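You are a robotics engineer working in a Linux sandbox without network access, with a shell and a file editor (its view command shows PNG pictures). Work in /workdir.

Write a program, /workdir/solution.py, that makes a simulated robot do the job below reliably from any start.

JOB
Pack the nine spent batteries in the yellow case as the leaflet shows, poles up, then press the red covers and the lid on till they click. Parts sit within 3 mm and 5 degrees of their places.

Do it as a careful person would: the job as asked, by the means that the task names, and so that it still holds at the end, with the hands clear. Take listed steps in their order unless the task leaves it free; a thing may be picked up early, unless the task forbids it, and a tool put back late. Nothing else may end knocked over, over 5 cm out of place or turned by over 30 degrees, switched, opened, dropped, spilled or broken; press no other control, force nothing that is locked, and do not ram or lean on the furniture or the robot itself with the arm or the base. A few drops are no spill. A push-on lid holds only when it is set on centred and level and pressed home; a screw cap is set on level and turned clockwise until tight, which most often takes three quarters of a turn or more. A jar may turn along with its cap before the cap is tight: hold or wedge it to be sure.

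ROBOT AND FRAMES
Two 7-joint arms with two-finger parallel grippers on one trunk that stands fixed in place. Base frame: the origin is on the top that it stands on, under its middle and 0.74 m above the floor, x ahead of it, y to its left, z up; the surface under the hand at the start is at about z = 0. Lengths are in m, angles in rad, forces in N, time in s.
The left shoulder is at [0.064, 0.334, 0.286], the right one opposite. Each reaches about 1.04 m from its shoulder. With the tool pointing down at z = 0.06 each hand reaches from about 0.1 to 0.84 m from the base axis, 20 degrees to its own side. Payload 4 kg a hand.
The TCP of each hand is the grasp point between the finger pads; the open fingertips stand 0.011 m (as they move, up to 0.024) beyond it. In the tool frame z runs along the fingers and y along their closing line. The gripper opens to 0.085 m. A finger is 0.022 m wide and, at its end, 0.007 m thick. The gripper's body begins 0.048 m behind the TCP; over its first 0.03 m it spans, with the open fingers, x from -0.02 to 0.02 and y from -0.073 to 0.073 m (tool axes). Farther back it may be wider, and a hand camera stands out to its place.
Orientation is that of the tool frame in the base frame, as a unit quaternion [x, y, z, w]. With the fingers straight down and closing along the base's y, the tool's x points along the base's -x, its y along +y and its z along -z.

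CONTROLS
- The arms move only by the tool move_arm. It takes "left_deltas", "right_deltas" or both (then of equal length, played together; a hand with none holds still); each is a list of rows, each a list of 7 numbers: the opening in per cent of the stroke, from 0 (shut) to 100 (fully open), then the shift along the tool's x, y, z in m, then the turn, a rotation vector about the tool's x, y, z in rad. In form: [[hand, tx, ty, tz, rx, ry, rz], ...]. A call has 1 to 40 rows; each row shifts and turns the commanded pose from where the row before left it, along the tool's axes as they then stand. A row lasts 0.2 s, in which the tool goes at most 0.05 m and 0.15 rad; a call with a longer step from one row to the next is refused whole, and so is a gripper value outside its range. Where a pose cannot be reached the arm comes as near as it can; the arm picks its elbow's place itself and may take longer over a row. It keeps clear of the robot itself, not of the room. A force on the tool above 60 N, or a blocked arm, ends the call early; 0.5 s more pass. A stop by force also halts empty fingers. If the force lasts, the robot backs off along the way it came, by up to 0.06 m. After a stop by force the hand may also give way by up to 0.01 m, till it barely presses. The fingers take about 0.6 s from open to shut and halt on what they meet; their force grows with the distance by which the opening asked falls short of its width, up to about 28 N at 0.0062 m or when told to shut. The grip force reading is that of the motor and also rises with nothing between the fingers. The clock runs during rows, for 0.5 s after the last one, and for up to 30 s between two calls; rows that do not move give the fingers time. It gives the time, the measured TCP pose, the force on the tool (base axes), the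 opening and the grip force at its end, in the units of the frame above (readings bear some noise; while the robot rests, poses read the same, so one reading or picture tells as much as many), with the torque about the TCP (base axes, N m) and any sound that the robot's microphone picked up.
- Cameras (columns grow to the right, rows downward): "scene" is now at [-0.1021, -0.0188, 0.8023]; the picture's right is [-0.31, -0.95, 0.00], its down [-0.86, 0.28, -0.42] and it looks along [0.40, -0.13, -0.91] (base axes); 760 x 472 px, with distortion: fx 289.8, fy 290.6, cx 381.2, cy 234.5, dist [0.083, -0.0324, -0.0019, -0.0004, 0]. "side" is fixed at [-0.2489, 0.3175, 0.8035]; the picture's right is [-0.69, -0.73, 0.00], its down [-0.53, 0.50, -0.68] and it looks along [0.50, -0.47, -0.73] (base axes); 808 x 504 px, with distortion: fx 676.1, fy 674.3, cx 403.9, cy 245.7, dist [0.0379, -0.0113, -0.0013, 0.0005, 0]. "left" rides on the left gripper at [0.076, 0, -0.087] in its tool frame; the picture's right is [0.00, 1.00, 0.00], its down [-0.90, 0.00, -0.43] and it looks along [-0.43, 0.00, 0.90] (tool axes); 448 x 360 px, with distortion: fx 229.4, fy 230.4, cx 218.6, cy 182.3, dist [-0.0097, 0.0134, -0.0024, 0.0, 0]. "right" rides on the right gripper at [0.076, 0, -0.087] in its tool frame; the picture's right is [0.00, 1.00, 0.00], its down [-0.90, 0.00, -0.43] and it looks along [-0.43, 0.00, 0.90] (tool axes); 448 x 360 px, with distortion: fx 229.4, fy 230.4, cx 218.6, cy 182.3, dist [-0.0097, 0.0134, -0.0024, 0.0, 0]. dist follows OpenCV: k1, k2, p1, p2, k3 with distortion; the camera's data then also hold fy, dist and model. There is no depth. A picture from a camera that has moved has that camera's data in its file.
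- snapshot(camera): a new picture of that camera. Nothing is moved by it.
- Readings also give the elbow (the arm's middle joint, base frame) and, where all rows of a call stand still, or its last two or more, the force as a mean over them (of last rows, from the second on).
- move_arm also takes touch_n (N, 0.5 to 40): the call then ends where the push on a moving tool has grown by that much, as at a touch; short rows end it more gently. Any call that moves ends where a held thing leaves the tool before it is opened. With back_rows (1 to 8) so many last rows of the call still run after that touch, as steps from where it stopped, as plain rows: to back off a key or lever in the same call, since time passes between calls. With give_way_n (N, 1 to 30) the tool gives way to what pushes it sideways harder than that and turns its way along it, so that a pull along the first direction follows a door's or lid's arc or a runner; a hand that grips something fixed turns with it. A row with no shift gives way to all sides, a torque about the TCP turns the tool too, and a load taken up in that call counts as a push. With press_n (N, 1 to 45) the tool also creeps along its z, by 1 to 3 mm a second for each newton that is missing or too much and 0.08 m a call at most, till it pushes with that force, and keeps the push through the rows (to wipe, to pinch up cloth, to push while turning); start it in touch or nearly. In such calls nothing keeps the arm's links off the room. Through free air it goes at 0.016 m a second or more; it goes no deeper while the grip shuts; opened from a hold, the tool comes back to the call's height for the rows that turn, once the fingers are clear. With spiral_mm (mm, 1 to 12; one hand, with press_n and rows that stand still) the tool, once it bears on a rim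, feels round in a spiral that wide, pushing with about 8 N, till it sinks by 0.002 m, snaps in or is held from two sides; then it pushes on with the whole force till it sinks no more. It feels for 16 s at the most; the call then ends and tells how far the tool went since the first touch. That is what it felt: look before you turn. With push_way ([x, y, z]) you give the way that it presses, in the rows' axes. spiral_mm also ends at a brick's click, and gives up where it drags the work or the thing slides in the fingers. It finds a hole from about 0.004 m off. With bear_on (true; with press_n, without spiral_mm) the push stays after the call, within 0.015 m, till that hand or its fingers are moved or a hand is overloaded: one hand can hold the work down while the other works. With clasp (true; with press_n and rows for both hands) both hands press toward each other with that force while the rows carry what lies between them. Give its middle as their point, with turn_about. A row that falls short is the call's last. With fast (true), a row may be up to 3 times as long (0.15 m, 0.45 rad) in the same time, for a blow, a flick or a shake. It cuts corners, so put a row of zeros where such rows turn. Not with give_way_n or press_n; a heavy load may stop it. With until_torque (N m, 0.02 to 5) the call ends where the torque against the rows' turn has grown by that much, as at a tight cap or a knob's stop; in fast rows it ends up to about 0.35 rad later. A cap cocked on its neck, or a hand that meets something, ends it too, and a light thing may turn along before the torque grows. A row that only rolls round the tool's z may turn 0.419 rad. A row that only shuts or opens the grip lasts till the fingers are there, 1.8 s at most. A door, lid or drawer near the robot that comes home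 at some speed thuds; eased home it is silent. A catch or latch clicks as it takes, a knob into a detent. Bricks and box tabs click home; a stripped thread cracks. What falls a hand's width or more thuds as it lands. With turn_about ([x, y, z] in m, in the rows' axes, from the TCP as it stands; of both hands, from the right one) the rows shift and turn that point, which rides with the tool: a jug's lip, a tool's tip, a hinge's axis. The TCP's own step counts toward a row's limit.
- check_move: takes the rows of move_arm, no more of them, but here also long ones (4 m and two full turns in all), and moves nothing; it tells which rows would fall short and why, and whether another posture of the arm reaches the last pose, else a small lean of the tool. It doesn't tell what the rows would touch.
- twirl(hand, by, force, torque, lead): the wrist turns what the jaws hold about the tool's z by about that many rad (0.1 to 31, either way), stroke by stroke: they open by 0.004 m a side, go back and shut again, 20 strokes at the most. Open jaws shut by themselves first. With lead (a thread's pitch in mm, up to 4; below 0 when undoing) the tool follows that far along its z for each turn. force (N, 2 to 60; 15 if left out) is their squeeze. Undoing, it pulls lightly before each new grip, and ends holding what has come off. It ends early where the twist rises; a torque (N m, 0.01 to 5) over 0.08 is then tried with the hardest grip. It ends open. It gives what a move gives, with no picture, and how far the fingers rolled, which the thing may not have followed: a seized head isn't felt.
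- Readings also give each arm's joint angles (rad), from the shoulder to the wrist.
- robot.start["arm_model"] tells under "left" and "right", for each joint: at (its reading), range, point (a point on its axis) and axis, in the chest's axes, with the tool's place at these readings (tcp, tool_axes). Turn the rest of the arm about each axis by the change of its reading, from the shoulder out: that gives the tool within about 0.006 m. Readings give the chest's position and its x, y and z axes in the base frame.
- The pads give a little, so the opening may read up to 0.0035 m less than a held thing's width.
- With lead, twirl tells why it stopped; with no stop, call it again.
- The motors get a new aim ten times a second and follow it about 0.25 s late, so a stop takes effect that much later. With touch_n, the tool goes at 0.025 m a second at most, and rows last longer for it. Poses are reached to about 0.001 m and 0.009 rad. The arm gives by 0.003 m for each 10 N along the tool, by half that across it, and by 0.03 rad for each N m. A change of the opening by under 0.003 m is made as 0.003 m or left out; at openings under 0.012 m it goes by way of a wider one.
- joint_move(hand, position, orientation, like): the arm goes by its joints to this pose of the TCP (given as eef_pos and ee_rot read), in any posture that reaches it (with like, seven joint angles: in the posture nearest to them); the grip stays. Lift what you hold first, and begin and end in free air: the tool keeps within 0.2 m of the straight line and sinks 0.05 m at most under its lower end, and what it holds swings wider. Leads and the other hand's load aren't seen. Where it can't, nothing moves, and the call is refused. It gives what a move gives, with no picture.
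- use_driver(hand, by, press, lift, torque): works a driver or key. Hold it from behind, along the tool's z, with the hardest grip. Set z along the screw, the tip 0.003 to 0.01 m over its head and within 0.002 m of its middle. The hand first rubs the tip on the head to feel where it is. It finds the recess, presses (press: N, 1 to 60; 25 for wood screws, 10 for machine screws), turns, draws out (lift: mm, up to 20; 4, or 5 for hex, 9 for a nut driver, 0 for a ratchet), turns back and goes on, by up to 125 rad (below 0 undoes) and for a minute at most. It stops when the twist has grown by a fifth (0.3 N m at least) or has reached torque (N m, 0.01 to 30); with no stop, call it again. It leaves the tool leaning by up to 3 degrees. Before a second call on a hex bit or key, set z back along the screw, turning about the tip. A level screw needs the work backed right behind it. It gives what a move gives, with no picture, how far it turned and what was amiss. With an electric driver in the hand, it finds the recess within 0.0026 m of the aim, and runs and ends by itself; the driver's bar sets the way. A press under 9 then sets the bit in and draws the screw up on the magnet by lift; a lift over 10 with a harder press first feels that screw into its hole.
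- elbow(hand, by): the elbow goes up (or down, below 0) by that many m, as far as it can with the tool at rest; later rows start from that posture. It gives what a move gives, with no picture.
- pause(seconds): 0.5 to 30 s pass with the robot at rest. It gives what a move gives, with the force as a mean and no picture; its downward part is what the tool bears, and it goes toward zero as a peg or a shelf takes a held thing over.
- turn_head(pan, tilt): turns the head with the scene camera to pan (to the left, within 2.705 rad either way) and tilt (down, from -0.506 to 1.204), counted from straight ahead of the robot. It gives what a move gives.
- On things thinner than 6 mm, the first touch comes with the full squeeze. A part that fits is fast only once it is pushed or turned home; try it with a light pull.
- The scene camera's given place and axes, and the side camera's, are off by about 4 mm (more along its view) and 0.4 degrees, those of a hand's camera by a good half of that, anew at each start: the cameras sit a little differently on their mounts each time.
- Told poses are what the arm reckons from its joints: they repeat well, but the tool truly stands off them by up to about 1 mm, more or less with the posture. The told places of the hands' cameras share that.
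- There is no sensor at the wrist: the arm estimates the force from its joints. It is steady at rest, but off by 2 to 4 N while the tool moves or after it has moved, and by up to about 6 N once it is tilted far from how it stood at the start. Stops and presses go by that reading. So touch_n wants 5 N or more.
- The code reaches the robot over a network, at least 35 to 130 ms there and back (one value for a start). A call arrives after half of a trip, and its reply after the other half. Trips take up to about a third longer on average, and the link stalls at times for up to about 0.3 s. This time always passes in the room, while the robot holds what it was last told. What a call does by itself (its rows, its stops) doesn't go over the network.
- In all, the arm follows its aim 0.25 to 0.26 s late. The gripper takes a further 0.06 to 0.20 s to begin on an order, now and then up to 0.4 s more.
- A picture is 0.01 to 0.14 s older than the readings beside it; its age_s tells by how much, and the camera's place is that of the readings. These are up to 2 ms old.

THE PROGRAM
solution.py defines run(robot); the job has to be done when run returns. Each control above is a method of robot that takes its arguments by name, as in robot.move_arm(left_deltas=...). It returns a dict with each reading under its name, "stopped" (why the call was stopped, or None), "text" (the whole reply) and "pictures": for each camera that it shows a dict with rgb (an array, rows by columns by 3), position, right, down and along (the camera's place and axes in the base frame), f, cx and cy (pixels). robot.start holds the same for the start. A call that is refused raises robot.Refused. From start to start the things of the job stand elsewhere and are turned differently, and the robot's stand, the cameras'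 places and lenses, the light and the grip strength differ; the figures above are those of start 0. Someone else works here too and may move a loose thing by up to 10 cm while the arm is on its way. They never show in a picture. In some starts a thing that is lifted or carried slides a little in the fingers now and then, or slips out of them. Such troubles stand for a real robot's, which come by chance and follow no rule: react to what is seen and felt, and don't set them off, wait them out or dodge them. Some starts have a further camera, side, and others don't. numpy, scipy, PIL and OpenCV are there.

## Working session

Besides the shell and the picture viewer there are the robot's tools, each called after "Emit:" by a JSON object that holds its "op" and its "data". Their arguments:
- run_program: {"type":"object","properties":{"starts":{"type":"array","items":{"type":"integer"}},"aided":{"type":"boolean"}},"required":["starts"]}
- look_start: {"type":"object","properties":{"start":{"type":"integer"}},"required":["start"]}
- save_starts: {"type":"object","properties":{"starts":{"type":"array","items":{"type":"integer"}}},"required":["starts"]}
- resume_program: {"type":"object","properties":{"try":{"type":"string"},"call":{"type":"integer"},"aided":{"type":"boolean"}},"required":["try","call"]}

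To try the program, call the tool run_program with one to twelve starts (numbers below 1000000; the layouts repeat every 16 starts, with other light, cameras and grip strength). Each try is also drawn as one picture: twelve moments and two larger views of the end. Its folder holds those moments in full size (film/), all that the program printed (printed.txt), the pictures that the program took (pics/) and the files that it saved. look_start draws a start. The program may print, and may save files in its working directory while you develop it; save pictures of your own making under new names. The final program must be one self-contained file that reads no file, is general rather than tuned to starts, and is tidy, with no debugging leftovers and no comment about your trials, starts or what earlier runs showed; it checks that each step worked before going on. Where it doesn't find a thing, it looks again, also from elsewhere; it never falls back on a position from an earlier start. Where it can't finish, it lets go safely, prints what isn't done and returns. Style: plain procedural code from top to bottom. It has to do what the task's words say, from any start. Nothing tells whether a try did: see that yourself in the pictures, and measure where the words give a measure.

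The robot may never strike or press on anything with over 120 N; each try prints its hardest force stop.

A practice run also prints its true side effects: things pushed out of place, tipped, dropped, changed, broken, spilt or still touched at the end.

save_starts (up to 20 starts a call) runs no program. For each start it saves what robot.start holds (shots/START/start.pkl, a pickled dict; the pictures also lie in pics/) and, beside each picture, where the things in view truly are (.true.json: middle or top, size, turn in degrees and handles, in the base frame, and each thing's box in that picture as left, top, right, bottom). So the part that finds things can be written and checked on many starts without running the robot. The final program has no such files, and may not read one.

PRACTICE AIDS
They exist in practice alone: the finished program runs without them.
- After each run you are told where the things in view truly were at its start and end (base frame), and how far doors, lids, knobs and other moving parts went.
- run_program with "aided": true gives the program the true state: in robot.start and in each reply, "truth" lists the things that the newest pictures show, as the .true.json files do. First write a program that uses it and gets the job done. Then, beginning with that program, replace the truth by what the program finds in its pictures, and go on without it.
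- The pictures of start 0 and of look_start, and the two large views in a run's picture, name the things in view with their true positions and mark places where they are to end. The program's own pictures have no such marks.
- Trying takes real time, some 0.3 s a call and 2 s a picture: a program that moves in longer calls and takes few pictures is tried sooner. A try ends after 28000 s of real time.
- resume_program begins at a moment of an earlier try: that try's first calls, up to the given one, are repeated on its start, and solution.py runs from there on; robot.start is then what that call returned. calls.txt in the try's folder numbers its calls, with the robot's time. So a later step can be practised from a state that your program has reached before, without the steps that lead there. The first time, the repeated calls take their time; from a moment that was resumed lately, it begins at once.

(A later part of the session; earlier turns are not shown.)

```bash
cd /workdir && cat src/kin.py src/plan.py src/motion.py
```

```text
# ---------------------------------------------------------------- kinematics

def unit(vectors):
    return vectors / np.maximum(np.linalg.norm(vectors, axis=-1, keepdims=True), 1e-12)


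def turn_z(angle):
    c, s = np.cos(angle), np.sin(angle)
    return np.array([[c, -s, 0.0], [s, c, 0.0], [0.0, 0.0, 1.0]])


def turn_y(angle):
    c, s = np.cos(angle), np.sin(angle)
    return np.array([[c, 0.0, s], [0.0, 1.0, 0.0], [-s, 0.0, c]])


def tool_axes(yaw, lean=0.0):
    """Tool pointing down, its camera looking toward yaw; lean swings the fingertips that way."""
    return turn_z(yaw) @ turn_y(-lean) @ np.diag([-1.0, 1.0, -1.0])


def forward(hand, q):
    """Joint points, joint axes, TCP and tool axes for each row of joint angles."""
    model = S.arm[hand]
    q = np.atleast_2d(q)
    rot, shift = np.tile(np.eye(3), (len(q), 1, 1)), np.tile(S.chest, (len(q), 1))
    points, axes = [], []
    for i in range(7):
        point, axis = model['point'][i], model['axis'][i] / np.linalg.norm(model['axis'][i])
        points.append(rot @ point + shift)
        axes.append(rot @ axis)
        cross = np.cross(np.eye(3), axis)
        angle = (q[:, i] - model['at'][i])[:, None, None]
        rot = rot @ (np.eye(3) + np.sin(angle) * cross + (1 - np.cos(angle)) * (cross @ cross))
        shift = points[-1] - rot @ point
    return np.stack(points, 1), np.stack(axes, 1), rot @ model['tcp'] + shift, rot @ model['tool_axes'].T


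def inverse(hand, q, place, axes, rounds=6):
    """Least-motion steps from each row of q to its tool pose. Gives the angles and which arrived."""
    q = np.array(np.atleast_2d(q), float)
    for i in range(rounds + 1):
        points, joint_axes, tcp, tool = forward(hand, q)
        miss = np.hstack([place - tcp, Rotation.from_matrix(axes @ tool.transpose(0, 2, 1)).as_rotvec()])
        if i == rounds:
            return q, (np.abs(miss) * [1, 1, 1, 0.3, 0.3, 0.3]).max(1) < 0.0006
        jacobian = np.concatenate([np.cross(joint_axes, tcp[:, None] - points), joint_axes], 2)
        gram = jacobian.transpose(0, 2, 1) @ jacobian + 1e-5 * np.eye(6)
        step = (jacobian @ np.linalg.solve(gram, miss[..., None]))[..., 0]
        q += step / np.maximum(1.0, np.abs(step).max(1, keepdims=True) / 0.3)


def postures(hand, place, axes):
    """Joint angles with the elbow swung to several sides for each tool pose, and the pose each belongs to."""
    points, hinge, tcp, tool = (value[0] for value in forward(hand, np.zeros(7)))
    upper, fore = points[3, 2] - points[1, 2], points[5, 2] - points[3, 2]
    index = np.repeat(np.arange(len(place)), len(SWIVELS) * 4)
    swivel, flip_shoulder, flip_wrist = np.tile(np.array(list(product(SWIVELS, (1, -1), (1, -1)))), (len(place), 1)).T
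    span = place[index] - axes[index, :, 2] * (tcp[2] - points[5, 2]) - [points[0, 0], points[0, 1], points[1, 2]]
    length = np.linalg.norm(span, axis=1, keepdims=True)
    side = unit(np.cross(span, [0, 0, 1.0]))
    outward = np.cos(swivel)[:, None] * np.cross(side, span / length) + np.sin(swivel)[:, None] * side
    along = np.clip((length ** 2 + upper ** 2 - fore ** 2) / (2 * length), -upper, upper - 0.001)
    elbow = along * span / length + np.sqrt(upper ** 2 - along ** 2) * outward
    rot, q = np.tile(np.eye(3), (len(index), 1, 1)), np.zeros((len(index), 7))
    for i, aim, sign in ((0, elbow, flip_shoulder), (2, span - elbow, np.ones(len(index))), (4, axes[index, :, 2], flip_wrist)):
        aim = unit(np.einsum('nji,nj->ni', rot, aim))
        bends_to = sign[:, None] * np.cross(hinge[i + 1], [0, 0, 1.0])
        q[:, i] = np.arctan2(np.cross(bends_to, aim) @ hinge[i], (bends_to * aim).sum(1))
        q[:, i + 1] = sign * np.arccos(np.clip(aim[:, 2], -1, 1))
        for k in (i, i + 1):
            rot = rot @ Rotation.from_rotvec(q[:, k, None] * unit(hinge[k])).as_matrix()
    wanted = np.einsum('nji,nj->ni', rot, axes[index, :, 0])
    q[:, 6] = np.arctan2(np.cross(tool[:, 0], wanted) @ hinge[6], wanted @ tool[:, 0])
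    keep = (np.abs(q[:, 2]) < 1.9) & (np.abs(q[:, 4]) < 1.9) & (length[:, 0] < upper + fore) & (limit_room(hand, q) > -0.1)
    if not keep.any():
        return q[keep], index[keep]
    q, arrived = inverse(hand, q[keep], place[index[keep]], axes[index[keep]], 4)
    return q[arrived], index[keep][arrived]


def limit_room(hand, q):
    """How far each posture stays from the joints' ends and from the stretched arm."""
    low, high = S.arm[hand]['range'].T
    return np.minimum(np.minimum(q - low, high - q).min(1), q[:, 3] - 0.3)


# ---------------------------------------------------------------- the robot's shape

def tip_reach(opening):
    """How far the fingertips stand beyond the TCP."""
    return np.sqrt(0.0575 ** 2 - (opening / 2 - 0.0057) ** 2) - 0.0333


def hand_balls(opening):
    """Rows of x, y, z, radius in the tool frame that fill the gripper and its camera."""
    half, tip = opening / 2, tip_reach(opening)
    knuckle = np.array([0.0552 + 0.081 * opening, -0.0635 - 0.28 * opening])
    elbow = np.array([half + 0.0255, tip - 0.051])
    balls = [(0, 0, -0.115, 0.04), (0, 0, -0.145, 0.04), (0.082, 0, -0.1, 0.021), (0.05, 0, -0.125, 0.015),
             (-0.046, 0, -0.1, 0.017), (-0.046, 0, -0.125, 0.017)]
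    for side in (-1, 1):
        balls += [(x, side * (half + 0.004), tip - z, 0.0045) for x in (-0.0075, 0.0075) for z in (0.004, 0.014, 0.026)]
        balls += [(0, side * (half + 0.008), tip - 0.04, 0.0135), (0, side * (half + 0.004) * 0.7, -0.05, 0.019),
                  (0, side * 0.012, -0.085, 0.032), (0.058, side * 0.024, -0.165, 0.023)]
        balls += [(0, side * y, z, 0.013) for y, z in np.linspace(elbow - [0.004, 0], knuckle - [0.002, 0], 4)]
    return np.array(balls)


def robot_balls(hand, q, carried):
    """Centres (rows of q, balls, 3) and radii of the moving arm, then of the balls carried on the tool."""
    points, axes, tcp, tool = forward(hand, q)
    centres, radii = [], []
    for first, last, share, hinge, spread, radius in ARM_BALLS:
        middle = points[:, first] + share * (points[:, last] - points[:, first])
        for side in (-spread, spread) if spread else (0.0,):
            centres.append(middle + side * axes[:, hinge])
            radii.append(radius)
    on_tool = tcp[:, None] + carried[:, :3] @ tool.transpose(0, 2, 1)
    return np.concatenate([np.stack(centres, 1), on_tool], 1), np.r_[radii, carried[:, 3]]


def prism(centre, half, radius=0.0, axes=np.eye(3)):
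    """A box of these half sizes, widened by radius along its own x and y."""
    return np.r_[centre, half, radius, np.ravel(axes)]


def gaps(points, solid):
    """Distance from each point to a prism; below zero inside it."""
    local = np.abs((points - solid[:3]) @ solid[7:].reshape(3, 3)) - solid[3:6]
    x, y, z = local[..., 0], local[..., 1], local[..., 2]
    flat = np.hypot(np.maximum(x, 0), np.maximum(y, 0)) + np.minimum(np.maximum(x, y), 0) - solid[6]
    return np.hypot(np.maximum(flat, 0), np.maximum(z, 0)) + np.minimum(np.maximum(flat, z), 0)


def trunk_solids():
    """The arms' bases and the head's post."""
    solids = [prism([0, 0, 0.05], [0, 0, 0.05], 0.05), prism([-0.02, 0, 0.11], [0.085, 0.022, 0.013], 0.008),
              prism([-0.058, 0, 0.46], [0, 0, 0.35], 0.02, turn_y(-0.155)), prism([-0.11, 0, 0.8], [0, 0, 0.05], 0.08)]
    for hand in HANDS:
        foot = S.arm[hand]['point'][0] + S.chest
        solids.append(prism([foot[0] - 0.005, foot[1], 0.13], [0.005, 0, 0.13], 0.047))
    return solids


def arm_solids(hand, q):
    """Three cylinders round an arm."""
    points, _, tcp, _ = forward(hand, q)
    solids = []
    for start, end, radius in ((points[0, 1], points[0, 3], 0.075), (points[0, 3], points[0, 5], 0.065), (points[0, 5], tcp[0], 0.1)):
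        z = unit(end - start)
        x = unit(np.cross(z, [0.6, 0.8, 0.01]))
        half = np.linalg.norm(end - start) / 2 + 0.045
        solids.append(prism((start + end) / 2, [0, 0, half], radius, np.stack([x, np.cross(z, x), z], 1)))
    return solids


def widened(solid, margin):
    return solid + np.r_[0, 0, 0, 0, 0, margin, margin, np.zeros(9)]


def ball_slack(centres, radii, solids):
    """For each set of balls, the least gap to any solid, counted up to 5 cm."""
    least = np.full(len(centres), 0.05)
    low, high = centres.min(0) - radii[:, None], centres.max(0) + radii[:, None]
    middle, extent = (low + high) / 2, np.linalg.norm(high - low, axis=1) / 2
    for solid in solids:
        near = gaps(middle, solid) < extent + 0.05
        if near.any():
            least = np.minimum(least, (gaps(centres[:, near], solid) - radii[near]).min(1))
    return least


def tool_slack(place, axes, carried, solids):
    """The least gap between the balls on the tool and the solids, for each tool pose."""
    return ball_slack(place[:, None] + carried[:, :3] @ axes.transpose(0, 2, 1), carried[:, 3], solids)


def arm_slack(hand, q, carried, solids):
    """The least gap between an arm and the solids or the robot itself, for each posture."""
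    q = np.atleast_2d(q)
    centres, radii = robot_balls(hand, q, carried)
    own = [widened(solid, 0.008) for solid in trunk_solids()] + [widened(solid, 0.02) for solid in arm_solids(other(hand), S.resting[other(hand)])]
    least = np.minimum(ball_slack(centres[:, 2:], radii[2:], solids), ball_slack(centres[:, 6:], radii[6:], own))
    on_tool = slice(len(radii) - len(carried), None)
    to_shoulder = np.linalg.norm(centres[:, on_tool, None] - centres[:, None, :7], axis=3) - radii[on_tool, None] - radii[:7]
    return np.minimum(least, to_shoulder.min((1, 2)) - 0.008)
# ---------------------------------------------------------------- the things on the table

def make_thing(kind, place, axes):
    return SimpleNamespace(kind=kind, place=np.array(place, float), axes=np.array(axes, float), home=None,
                           match=0.0, sight=0.0, distance=1.0, view=None, doubted=False, examined=True, failures=0, tried=[])


def half_height(kind, axes):
    """Half of a part's extent from the table up."""
    if kind in CELLS:
        return abs(axes[2, 2]) * HALF[kind][2] + np.hypot(*axes[2, :2]) * HALF[kind][0]
    return np.abs(axes[2]) @ HALF[kind]


def is_upright(thing):
    return thing.axes[2, 2] > 0.97


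def solids_of(thing):
    half = HALF[thing.kind]
    if thing.kind in CELLS:
        return [prism(thing.place, [0, 0, half[2]], half[0], thing.axes)]
    if thing.kind == 'lid':
        return [prism(thing.place - 0.01 * thing.axes[:, 2], half - [0, 0, 0.01], 0, thing.axes),
                prism(thing.place + 0.0325 * thing.axes[:, 2], [0.035, 0.008, 0.01], 0, thing.axes)]
    return [prism(thing.place, half, 0, thing.axes)]


def obstacles(skip=()):
    """All that a hand must keep clear of, with a margin, but for the things in skip."""
    solids = [prism([0, 0, -0.5], [3, 3, 0.5])] + [widened(solid, 0.008) for solid in S.room]
    if S.middle is not None:
        edge = max([S.middle[1] + WORK_ZONE] + [thing.place[1] + 0.11 for thing in S.things])
        solids.append(prism([1.13, edge + 1, 0], [1, 1, 0.21]))
    for thing in S.things:
        if not any(thing is skipped for skipped in skip):
            solids += [widened(solid, 0.002 if thing is S.case or thing.home is not None else 0.003) for solid in solids_of(thing)]
    return solids


def headroom():
    """The layer over the table in which parts may stand that have not been seen yet."""
    return prism([0, 0, 0], [3, 3, 0.07 if missing('lid') <= 0 else 0.095])


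def part_balls(kind):
    """Rows of x, y, z, radius in a part's frame that outline it."""
    half = HALF[kind]
    if kind in CELLS:
        return np.array([(0, 0, z * (half[2] - half[0]), half[0]) for z in (-1, 0, 1)]
                        + [(x * half[0] * 0.53, y * half[0] * 0.53, z * (half[2] - 0.004), 0.004) for x, y, z in product((-1, 1), repeat=3)])
    if kind == 'lid':
        return np.array([(x * 0.1105, y * 0.0505, z, 0.01) for x in np.linspace(-1, 1, 9) for y in (-1, 0, 1) for z in (-0.0325, 0.0125)])
    return np.array([(*(np.array(corner) * (half - 0.004)), 0.004) for corner in product((-1, 1), (-1, 1), (-1, 0, 1))])


# ---------------------------------------------------------------- grasps

def in_case(kind, slot):
    """Where the middle of a part is when it is home."""
    x, y = PLACES[kind][slot]
    return (S.case.place + S.case.axes @ [x, y, 0]) * [1, 1, 0] + [0, 0, SEAT[kind] + HALF[kind][2]]


def grasps(thing, leans, offsets=(0,), askew=False):
    """Ways to take a part as it lies: the tool's place and axes in the part's frame, and the part's width.

    offsets shift the pads along the part; askew lets them take a box by its corners.
    """
    kind, found = thing.kind, []
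    top = thing.place[2] + half_height(kind, thing.axes)
    bottom = 2 * thing.place[2] - top
    lowest = bottom + (TIP_HEIGHT[kind] if is_upright(thing) else max(0.0025, top - bottom - 0.02))
    all_round = [turn_z(angle)[:, 1] for angle in np.radians(np.arange(0, 360, 15))]
    if kind in CELLS and abs(thing.axes[2, 2]) > 0.97:
        lines = [(line, 2 * HALF[kind][0]) for line in all_round]
    elif kind in CELLS:
        lowest = bottom + 0.0025
        lines = [(sign * unit(np.cross(UP, thing.axes[:, 2])), 2 * HALF[kind][0]) for sign in (-1, 1)]
        lines += [(sign * thing.axes[:, 2], 2 * HALF[kind][2]) for sign in (-1, 1) if abs(thing.axes[2, 2]) < 0.25]
    elif kind == 'lid':
        lines = [(sign * thing.axes[:, 1], HANDLE_WIDTH) for sign in (-1, 1)]
    elif askew:
        lines = [(line, round(2 * np.abs(line @ thing.axes) @ HALF[kind], 3)) for line in all_round]
    else:
        lines = [(sign * thing.axes[:, i], 2 * HALF[kind][i]) for i in range(3) for sign in (-1, 1) if abs(thing.axes[2, i]) < 0.25]
    pad = np.array([(x, 0, -z) for x in np.linspace(-0.011, 0.011, 12) for z in np.linspace(0, 0.036, 19)])
    for (line, width), lean, offset in product(lines, np.radians(leans), offsets):
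        axes = tool_axes(np.arctan2(-line[0], line[1]), lean)
        points = (pad + [0, 0, tip_reach(width)]) @ axes.T
        rise = lowest - points[:, 2].min()
        patch = points[points[:, 2] + rise < top].mean(0)
        place = np.r_[thing.place[:2] - patch[:2], rise] + offset * np.cross(UP, axes[:, 1])
        found.append(SimpleNamespace(place=thing.axes.T @ (place - thing.place), axes=thing.axes.T @ axes, width=width,
                                     least_width=0.012 if askew else width, cost=60 * abs(offset) + 1.5 * askew))
    return found


def load_balls(kind, grasp):
    """The balls of a hand that holds a part."""
    balls = part_balls(kind)
    balls[:, :3] = (balls[:, :3] - grasp.place) @ grasp.axes
    return np.vstack([hand_balls(grasp.width), balls])


def carried_by(hand):
    return load_balls(S.held[0].kind, S.grip) if S.held and hand == S.working else hand_balls(S.opening[hand])


def posture_cost(q):
    """Grows as the elbow or the wrist straightens and as the elbow swings to the side."""
    return 2 * max(0, 0.9 - q[3]) + 0.6 * abs(np.sin(q[2]) * np.sin(q[1])) + 3 * max(0, 0.35 - abs(q[5]))


def stations(hand, thing, ways, poses, upward, solids, spare):
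    """Clear postures for each way of holding a part at each of its poses, with the way in from above, cheapest first.

    upward tells whether the hand leaves straight up or back along its own z; spare is the added opening.
    """
    found = []
    for width in {way.width for way in ways}:
        pairs = [(i, pose) for i, way in enumerate(ways) if way.width == width for pose in poses(way)]
        if not pairs:
            continue
        place = np.array([pose[0] + pose[1] @ ways[i].place for i, pose in pairs])
        axes = np.array([pose[1] @ ways[i].axes for i, pose in pairs])
        rise = np.array([max(0.03, CARRY_HEIGHT - pose[0][2] + half_height(thing.kind, pose[1])) for _, pose in pairs])
        out = rise[:, None] * (np.array([0, 0, 1.0]) if upward else axes[:, :, 2] / np.minimum(axes[:, 2:, 2], -0.6))
        balls = hand_balls(width + spare)
        fits = np.flatnonzero((axes[:, 2, 2] < -0.6) & (tool_slack(place, axes, balls, solids + trunk_solids()) > 0))
        if not len(fits):
            continue
        q, index = postures(hand, place[fits], axes[fits])
        index, room, limits = fits[index], np.full(len(q), 0.05), np.full(len(q), 1.0)
        for share in (0, 0.33, 0.67, 1):
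            if not len(q):
                break
            q, arrived = inverse(hand, q, place[index] + share * out[index], axes[index], 3 if share else 0)
            limits = np.minimum(limits, limit_room(hand, q))
            room = np.minimum(room, arm_slack(hand, q, balls, solids[1:]) - (0.003 if share == 1 else 0))
            good = arrived & (room > 0) & (limits > 0.04)
            q, index, room, limits = q[good], index[good], room[good], limits[good]
        for posture, k, gap, limit in zip(q, index, room, limits):
            lean = np.arccos(-axes[k, 2, 2].clip(-1, 1))
            cost = 3 * lean + 150 * max(0, 0.012 - gap) + 4 * max(0, 0.25 - limit) + posture_cost(posture)
            found.append(SimpleNamespace(way=pairs[k][0], pose=pairs[k][1], place=place[k], axes=axes[k], out=out[k], q=posture, cost=cost))
    return sorted(found, key=lambda station: station.cost)


def leaves_clear(thing, way, station, solids):
    """Whether the part in the hand stays clear of the rest on the straight way out."""
    shares = np.linspace(0.15, 1, 6)[:, None]
    balls = load_balls(thing.kind, way)[len(hand_balls(0)):]
    return tool_slack(station.place + shares * station.out, np.tile(station.axes, (6, 1, 1)), balls, solids[1:] + trunk_solids()).min() > -0.003


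def home_poses(kind, slot):
    """For a way of holding a part, the turns in which it may sit in its place."""
    def poses(way):
        if kind not in CELLS:
            return [(in_case(kind, slot), S.case.axes @ turn_z(angle)) for angle in (0, np.pi)]
        spin = np.arctan2(way.axes[1, 1], way.axes[0, 1])
        return [(in_case(kind, slot), S.case.axes @ turn_z(angle - spin)) for angle in np.radians([0, 60, 90, 120, 180, 240, 270, 300])]
    return poses


def plan_transfers(thing, ways, poses, into_case):
    """Plans to take a part in one of these ways and set it down at one of its poses: hand, grasp, where taken, where set."""
    solids, plans = obstacles([thing]), []
    ways = [way for way in ways if poses(way)]
    for hand in HANDS:
        takes = stations(hand, thing, ways, lambda way: [(thing.place, thing.axes)], False, solids, PICK_SPARE[thing.kind])
        cheapest = sorted({take.way: take for take in takes[::-1]}.values(), key=lambda take: take.cost)
        usable = [take.way for take in cheapest if leaves_clear(thing, ways[take.way], take, solids)][:None if into_case else 10]
        sets = stations(hand, thing, [ways[way] for way in usable], poses, into_case, solids, RELEASE_SPARE)
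        for k, way in enumerate(usable):
            for take, put in product([t for t in takes if t.way == way][:3], [s for s in sets if s.way == k][:8]):
                cost = (take.cost + put.cost + 0.2 * np.abs(take.q - put.q).max() + 0.1 * np.abs(take.q - joints(hand)).max()
                        + 0.5 * (hand != S.working) + 2 * max(0, -take.axes[2, 0]) + ways[way].cost
                        + 2 * sum(np.abs(take.q - failed).max() < 0.3 for failed in thing.tried))
                plans.append(SimpleNamespace(hand=hand, way=ways[way], take=take, put=put, cost=cost))
    return plans


def best_plans(thing, stages, poses, into_case):
    """Plans by ever more awkward grasps till one is good enough, best first."""
    plans = []
    for stage in stages:
        if not plans or plans[0].cost > (2.5 if into_case else 4):
            plans = sorted(plans + plan_transfers(thing, grasps(thing, *stage), poses, into_case), key=lambda plan: plan.cost)
    return plans


# ---------------------------------------------------------------- paths

def leg_is_clear(hand, start, end, carried, solids):
    """Whether the straight way in the joints is clear; the margin fades in from what both ends have."""
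    shares = np.linspace(0, 1, int(np.abs(end - start).max() / 0.03) + 3)
    room = arm_slack(hand, start + shares[:, None] * (end - start), carried, solids)
    steps = np.arange(len(shares))
    wanted = np.minimum(0.008, np.minimum(room[0] + 0.001 * steps, room[-1] + 0.001 * steps[::-1]) - 0.002)
    return (room >= wanted).all()


def find_path(hand, start, goal, carried, solids, attempt=0):
    """Postures from start to goal with clear straight legs between them, or None."""
    if attempt == 0 and leg_is_clear(hand, start, goal, carried, solids):
        return [start, goal]
    rng = np.random.default_rng(attempt)
    count = 240
    shares = np.clip(rng.uniform(-0.2, 1.2, (count, 1)), 0, 1)
    vias = start + shares * (goal - start)
    _, _, tcp, tool = forward(hand, vias)
    reach = rng.uniform(0.1, 1, (count, 1)) ** 2
    vias, _ = inverse(hand, vias + reach * rng.normal(0, 0.3, (count, 7)),
                      tcp + reach * (rng.normal(0, 0.08, (count, 3)) + [0, 0, 0.2]), tool, 5)
    vias = vias[(limit_room(hand, vias) > 0.05) & (arm_slack(hand, vias, carried, solids) > 0.012)]
    nodes = np.vstack([start, goal, PARKED, *S.visited[hand][-12:], vias])
    lengths = np.linalg.norm((nodes[:, None] - nodes) * [1, 1.5, 1, 1.5, 0.5, 1, 0.3], axis=2) + 0.25
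    lengths[0, 1] = lengths[1, 0] = 0
    verified = set()
    for _ in range(250):
        distance, before = dijkstra(lengths, indices=1, return_predecessors=True)
        if not np.isfinite(distance[0]):
            return None
        route = [0]
        while route[-1] != 1:
            route.append(before[route[-1]])
        for a, b in zip(route, route[1:]):
            if (a, b) not in verified and not leg_is_clear(hand, nodes[a], nodes[b], carried, solids):
                lengths[a, b] = lengths[b, a] = 0
                break
            verified.add((a, b))
        else:
            return list(nodes[route])
    return None


def short_legs(hand, start, end):
    """The ends of legs short enough for the tool to stay near the straight line."""
    tcp = forward(hand, np.linspace(start, end, 13))[2]
    stray = np.linalg.norm(tcp - np.linspace(tcp[0], tcp[-1], 13), axis=1).max()
    if stray < 0.13 and tcp[:, 2].min() > min(tcp[0, 2], tcp[-1, 2]) - 0.03:
        return [end]
    return short_legs(hand, start, (start + end) / 2) + short_legs(hand, (start + end) / 2, end)
# ---------------------------------------------------------------- moving

def other(hand):
    return HANDS[1 - HANDS.index(hand)]


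def joints(hand):
    return np.array(S.now[hand + '_joint angles'])


def tool_pose(hand):
    return np.array(S.now[hand + '_eef_pos']), Rotation.from_quat(S.now[hand + '_ee_rot']).as_matrix()


def play(hand, steps, **options):
    """Runs rows of shifts and turns with the opening that the hand has been given."""
    opening = float(np.clip(100 * S.opening[hand] / STROKE, 0, 100))
    S.now = S.robot.move_arm(**{hand + '_deltas': [[opening, *map(float, step)] for step in steps]}, **options)
    S.clicked = S.clicked or any(sound in str(S.now.get('heard')) for sound in ('snap', 'click'))


def set_opening(hand, opening):
    if opening != S.opening[hand]:
        S.opening[hand] = opening
        play(hand, np.zeros((1, 6)))


def move(hand, place, axes, step=0.03, **options):
    """Takes the tool straight to a pose and tells whether it got there."""
    start, start_axes = tool_pose(hand)
    turn = Rotation.from_matrix(start_axes.T @ axes).as_rotvec()
    count = int(min(38, max(np.linalg.norm(place - start) / step, np.linalg.norm(turn) / 0.1))) + 1
    turned = start_axes @ Rotation.from_rotvec(np.arange(count)[:, None] * turn / count).as_matrix()
    steps = np.hstack([(place - start) @ turned, np.tile(turn, (count, 1))]) / count
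    play(hand, np.vstack([steps, np.zeros((1, 6))]), **options)
    return not S.now['stopped'] and np.linalg.norm(tool_pose(hand)[0] - place) < 0.003


def shift(hand, by, step=0.03, **options):
    place, axes = tool_pose(hand)
    return move(hand, place + by, axes, step, **options)


def travel(hand, goal):
    """Takes an arm through free air to a posture and tells whether it got there."""
    for attempt in range(5):
        path = find_path(hand, joints(hand), goal, carried_by(hand), obstacles() + [headroom()], attempt)
        if path is not None and follow(hand, path):
            return True
        if S.held and not holding(S.working):
            break
    return False


def follow(hand, path):
    S.visited[hand] += path[:-1]
    for posture in [end for start, goal in zip(path, path[1:]) for end in short_legs(hand, start, goal)]:
        points, _, tcp, tool = forward(hand, posture)
        try:
            S.now = S.robot.joint_move(hand=hand, position=tcp[0].tolist(), like=posture.tolist(),
                                       orientation=Rotation.from_matrix(tool[0]).as_quat().tolist())
        except S.robot.Refused:
            return False
        if S.now['stopped'] or np.abs(forward(hand, joints(hand))[0] - points).max() > 0.02 or np.abs(joints(hand) - posture).max() > 0.5:
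            return False
    return True
```

```bash
cd /workdir && cat src/job.py
```

```text
# ---------------------------------------------------------------- taking and setting down

def tool_at(pose, way):
    """Where the tool is when a part that is held in this way has this pose."""
    return pose[0] + pose[1] @ way.place, pose[1] @ way.axes


def reach_start(thing, plans):
    """Takes an open hand to the start of the best plan that can be carried through, and gives that plan or None."""
    tried = []
    for plan in plans:
        if len(tried) < 6 and not any(np.abs(plan.take.q - take).max() + np.abs(plan.put.q - put).max() < 0.5 for take, put in tried):
            tried.append((plan.take.q, plan.put.q))
            solids = obstacles([thing]) + [headroom()]
            if find_path(plan.hand, plan.take.q, plan.put.q, load_balls(thing.kind, plan.way), solids) and work_with(plan.hand):
                set_opening(plan.hand, plan.way.width + PICK_SPARE[thing.kind])
                if travel(plan.hand, plan.take.q):
                    return plan
    return None


def close_in(thing, plan):
    """Lowers the open hand round a part, looking on the way; tells whether the part is then between the fingers."""
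    hand, out = plan.hand, plan.take.out
    way = SimpleNamespace(place=thing.axes.T @ (plan.take.place - thing.place), axes=thing.axes.T @ plan.take.axes)
    views = []
    for share in (1, 0.45, 0):
        place, axes = tool_at((thing.place, thing.axes), way)
        if not (move(hand, place + share * out, axes) if share == 1 else move(hand, place + share * out, axes, 0.01, touch_n=8)):
            break
        views.append(look(hand))
        if thing.kind == 'lid':
            check_case(views[-1])
        if not any(known is thing for known in S.things) or (thing.doubted and share > 0):
            return False
        if share == 0:
            return True
        place, axes = tool_at((thing.place, thing.axes), way)
        way_down = place + np.linspace(0, share, 5)[:, None] * out
        slack = tool_slack(way_down, np.tile(axes, (5, 1, 1)), hand_balls(S.opening[hand]), obstacles([thing])[1:] + trunk_solids())
        if np.linalg.norm(place - plan.take.place) > 0.012 or np.abs(axes - plan.take.axes).max() > 0.15 or slack.min() < -0.002:
            return False
        if share < 1 and not any(thing.view is view for view in views):
            break
    thing.failures += 1
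    thing.tried.append(plan.take.q)
    return False


def holding(hand):
    return S.now[hand + '_width'] > 0.007


def take(thing, plans):
    """Grips a part and lifts it by one of the plans; gives that plan, or None if the hand is empty."""
    plan = reach_start(thing, plans)
    if plan is None:
        thing.failures += 1
        return None
    hand, opening = plan.hand, S.opening[plan.hand]
    if close_in(thing, plan):
        set_opening(hand, 0.0)
        place, axes = tool_pose(hand)
        offset = (place - thing.place) @ axes * [1, 0, 1]
        S.grip = SimpleNamespace(place=plan.way.axes @ offset, axes=plan.way.axes, width=plan.way.width)
        if plan.way.least_width - 0.0035 < S.now[hand + '_width'] < plan.way.width + 0.0035:
            forget(thing)
            S.held, thing.origin = [thing], (thing.place, thing.axes)
            shift(hand, plan.take.out)
            return plan if still_held(hand) else None
        set_opening(hand, opening)
        thing.doubted, thing.failures = True, thing.failures + 1
    place, axes = tool_pose(hand)
    move(hand, place + plan.take.out * max(0, 1 - (place[2] - plan.take.place[2]) / plan.take.out[2]), axes)
    return None


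def still_held(hand):
    """Whether the part is still in the fingers; if it has dropped, it is looked for."""
    if holding(hand):
        return True
    kind, place = S.held.pop().kind, tool_pose(hand)[0]
    shift(hand, UP * max(0, 0.15 - place[2]))
    set_opening(hand, STROKE)
    find_dropped(kind, place)
    return False


def let_go(hand, out, pose, home=None):
    """Opens the fingers a little and draws them back from a part that now has this pose."""
    thing = S.held.pop()
    (thing.place, thing.axes), thing.home = pose, home
    S.things.append(thing)
    set_opening(hand, S.grip.width + RELEASE_SPARE)
    shift(hand, out * 0.4, 0.01)
    shift(hand, out * 0.6)


def levelled(axes):
    """The nearest turn in which a part rests flat."""
    upward = axes[:, np.abs(axes[2]).argmax()]
    return Rotation.from_rotvec(np.cross(upward * np.sign(upward[2]), UP)).as_matrix() @ axes


def carry(hand, poses, upward, first=None):
    """Carries the held part to above one of its poses and gives that station, or None."""
    options = [first] if first else []
    for attempt in range(4):
        if attempt == len(options):
            options += stations(hand, S.held[0], [S.grip], poses, upward, obstacles(), RELEASE_SPARE)[:12:4]
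        if attempt >= len(options) or not holding(hand):
            return None
        if travel(hand, options[attempt].q):
            play(hand, np.zeros((1, 6)))
            return options[attempt]
    return None


def set_down(hand, poses, first=None):
    """Sets the held part down on the table."""
    station = carry(hand, poses, False, first)
    if not still_held(hand):
        return
    if station is None:
        raise Unfinished(f'there is no room to set a {S.held[0].kind} down')
    place, axes = tool_at(station.pose, S.grip)
    move(hand, place + 0.012 * station.out / station.out[2], axes, 0.02, touch_n=8)
    move(hand, place - 0.004 * UP, axes, 0.004, touch_n=5)
    if still_held(hand):
        S.held[0].distance, S.held[0].examined = 1.0, False
        let_go(hand, station.out, station.pose)


def free_spots(thing):
    """A few bare places of the table near the case with room for a part and a hand round them."""
    room = np.linalg.norm(HALF[thing.kind][:2]) + 0.02
    points = S.points[S.bare & (cKDTree(np.vstack([S.points[~S.bare], UP])).query(S.points)[0] > room)]
    by_things = np.min([gaps(points, solid) for known in S.things if known is not thing for solid in solids_of(known)], 0)
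    by_room = np.min([gaps(points + 0.1 * UP, solid) for solid in S.room + trunk_solids()], 0)
    scores = np.minimum(by_things, 0.08) / 0.06 + np.minimum(by_room, 0.15) / 0.13 - np.linalg.norm(points - (thing.place + S.middle) / 2, axis=1)
    scores[np.minimum(by_things, by_room) < room] = -9
    spots = []
    while len(spots) < 6 and len(points) and scores.max() > -9:
        spots.append(points[scores.argmax()])
        scores[np.linalg.norm(points - spots[-1], axis=1) < 0.06] = -9
    return spots


def table_poses(thing, righting):
    """For a way of holding a part, where it may be set down: as it lies or, for righting, a quarter turn nearer to upright."""
    kind, axes = thing.kind, thing.axes
    spots = [spot for spot in free_spots(thing) if righting or np.linalg.norm((spot - thing.place)[:2]) > 0.05]

    def suits(turned, way):
        place, tool = tool_at((half_height(kind, turned) * UP, turned), way)
        balls = hand_balls(way.width)
        return (tool[2, 2] < -0.6 and (place[2] + balls[:, :3] @ tool[2] - balls[:, 3]).min() > 0.001
                and (not righting or turned[2, 2] > min(axes[2, 2] + 0.5, 0.9)))

    def poses(way):
        turns = [levelled(Rotation.from_rotvec(angle * axes @ way.axes[:, 1]).as_matrix() @ axes)
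                 for angle in ((0, -np.pi / 2, np.pi / 2) if righting else (0,))]
        return [(spot + half_height(kind, turned) * UP, turn_z(yaw) @ turned)
                for turned in turns if suits(turned, way) for spot in spots for yaw in np.arange(6) * np.pi / 3]
    return poses


def put_back(hand):
    """Sets the held part down again, where it came from or else on a free spot."""
    thing = S.held[0]
    thing.failures += 1
    thing.place, thing.axes = thing.origin
    others = table_poses(thing, False)
    set_down(hand, lambda way: [thing.origin] + others(way))


def leads_on(thing, pose):
    """Whether a part that is set down at this pose is upright or can be taken for righting."""
    later = make_thing(thing.kind, *pose)
    if is_upright(later):
        return True
    ways = list(filter(table_poses(later, True), grasps(later, *RIGHTING[0])))
    return any(stations(hand, later, ways, lambda way: [pose], False, obstacles([thing]), PICK_SPARE[thing.kind]) for hand in HANDS)


def relay(thing):
    """Moves a part to where it is easier to take, righting it if that can be done; tells whether there was a way to try."""
    for righting in (False,) if is_upright(thing) or thing.failures % 3 == 2 else (True, False):
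        poses = table_poses(thing, righting)
        plans = best_plans(thing, RIGHTING if righting else SHIFTING, poses, False)
        if plans:
            plan = take(thing, list(islice((plan for plan in plans[:160:4] if leads_on(thing, plan.put.pose)), 4)) + plans)
            if plan:
                set_down(plan.hand, poses, plan.put)
            return True
    return False


# ---------------------------------------------------------------- packing

def sink(hand, kind, place, axes):
    """Lowers the held part into its place, feeling for the way in if it bears on the rim; tells whether it went in."""
    depth = MOUTH[kind] - SEAT[kind]
    move(hand, place + (depth + 0.005) * UP, axes, 0.02, touch_n=8)
    if S.now['stopped']:
        return False
    move(hand, place - 0.004 * UP, axes, 0.005, touch_n=6)
    if holding(hand) and tool_pose(hand)[0][2] - place[2] > 0.45 * depth:
        play(hand, np.zeros((2, 6)), press_n=10, spiral_mm=4, push_way=(axes.T @ -UP).tolist())
        if holding(hand) and not S.clicked:
            move(hand, np.r_[tool_pose(hand)[0][:2], place[2] - 0.004], axes, 0.005, touch_n=8)
    miss = tool_pose(hand)[0] - place
    return S.clicked or (miss[2] < 0.45 * depth and np.hypot(*miss[:2]) < 0.008)


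def press_home(thing):
    """Presses a cover or the lid with the shut fingertips till it clicks."""
    ways = [SimpleNamespace(place=HALF[thing.kind] * UP - (tip_reach(0) - 0.002) * axes[:, 2], axes=axes, width=0.0)
            for yaw in np.arange(4) * np.pi / 2 for lean in (0, -0.2, 0.2) for axes in [tool_axes(yaw, lean)]]
    solids = obstacles([thing] + [part for part in S.things if part.kind == 'block' and part.home == thing.home])
    options = [(station.cost + (hand != S.working), hand, station) for hand in HANDS
               for station in stations(hand, thing, ways, lambda way: [(thing.place, thing.axes)], True, solids, 0)]
    for _, hand, station in sorted(options, key=lambda option: option[0])[:12:4]:
        if not S.clicked and work_with(hand):
            set_opening(hand, 0.0)
            if travel(hand, station.q):
                move(hand, station.place + 0.012 * UP, station.axes, touch_n=8)
                move(hand, station.place - 0.018 * UP, station.axes, 0.003, touch_n=PRESS[thing.kind] + 12)
                move(hand, station.place + station.out, station.axes)


def leave_packed(hand, out, slot, turn):
    """Presses a part home if it needs that, lets go of it and tells whether it is seen in its place."""
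    thing = S.held[0]
    if thing.kind in PRESS and holding(hand) and not S.clicked:
        shift(hand, -0.015 * UP, 0.003, touch_n=PRESS[thing.kind])
    let_go(hand, out, (in_case(thing.kind, slot), S.case.axes @ turn), slot)
    if not (shows_top(look(hand), thing) or any(shows_top(look_at(thing.place), thing) for _ in range(4))):
        forget(thing)
        find_dropped(thing.kind, thing.place)
        return False
    if thing.kind in PRESS and not S.clicked:
        press_home(thing)
        if not S.clicked:
            thing.home = None
            raise Unfinished(f'a {thing.kind} does not click')
    return True


def insert(plan, slot):
    """Puts the held part into its place in the case; tells whether it is home."""
    hand, thing, station = plan.hand, S.held[0], plan.put
    kind = thing.kind
    for _ in range(4):
        station = carry(hand, home_poses(kind, slot), True, station)
        if station is None or not holding(hand):
            break
        turn = S.case.axes.T @ station.pose[1]
        if not check_case(look(hand)) and kind != 'lid':
            station = None
            if find_case_again():
                continue
            break
        S.clicked = False
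        if sink(hand, kind, *tool_at((in_case(kind, slot), S.case.axes @ turn), S.grip)) or not holding(hand):
            return leave_packed(hand, station.out, slot, turn)
        shift(hand, UP * (station.place[2] + station.out[2] - tool_pose(hand)[0][2]))
        station = None
    if still_held(hand):
        put_back(hand)
        find_case_again()
    return False


def pack(kind, slot):
    """Fills one place of the case."""
    for _ in range(24):
        parts, choices = parts_to_take(kind), []
        for thing in [part for part in parts if is_upright(part) and part.failures % 4 < 3]:
            plans = best_plans(thing, PACKING, home_poses(kind, slot), True)
            if plans:
                choices.append((plans[0].cost + 2 * thing.failures, thing, plans))
                if choices[-1][0] < 2.5:
                    break
        if choices:
            _, thing, plans = min(choices, key=lambda choice: choice[0])
            plan = take(thing, plans)
            if plan and insert(plan, slot):
                return
        elif not any(relay(thing) for thing in parts + neighbours(parts[0])):
            parts[0].failures, parts[0].examined = parts[0].failures + 1, False
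            if parts[0].failures > 8:
                break
    raise Unfinished(f'a {kind} cannot be taken or put in its place')


def begin(robot):
    S.robot, S.now = robot, robot.start
    S.arm = {hand: {name: np.array(value, float) for name, value in model.items()} for hand, model in S.now['arm_model'].items()}
    S.chest = np.array(S.now['chest position'])
    S.models = {kind: make_model(kind) for kind in HALF}
    S.mount = {camera: np.zeros(6) for camera in (*HANDS, 'scene')}
    S.opening = {hand: STROKE for hand in HANDS}
    S.resting = {hand: joints(hand) for hand in HANDS}
    S.visited = {hand: [] for hand in HANDS}
    S.things, S.held, S.room, S.leaflets, S.looks, S.dismissed = [], [], [], [], [], []
    S.case, S.middle, S.working, S.upset, S.clicked = None, None, 'left', False, False
    S.eye, S.front_edge = {}, -1.0
    for hand in HANDS:
        view, (place, axes) = take_view(hand), tool_pose(hand)
        S.eye[hand] = axes.T @ (view.place - place), axes.T @ view.axes


def finish():
    """Lets go of what is still held and takes the hands clear."""
    hand = S.working
    if S.held:
        try:
            put_back(hand)
        except Unfinished:
            shift(hand, -UP * tool_pose(hand)[0][2], 0.01, touch_n=6)
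            let_go(hand, 0.1 * UP, (tool_pose(hand)[0], np.eye(3)))
    for hand in HANDS:
        park(hand)


def run(robot):
    begin(robot)
    try:
        study_room()
        search(PLACES)
        for kind in PLACES:
            for slot in range(len(PLACES[kind])):
                pack(kind, slot)
    except (Unfinished, robot.Refused) as trouble:
        undone = {kind: len(PLACES[kind]) - sum(thing.kind == kind and thing.home is not None for thing in S.things) for kind in PLACES}
        print(f'Not done: {trouble}. Still to be put in:', ', '.join(f'{count} {kind}' for kind, count in undone.items() if count) or 'nothing')
    finish()
```

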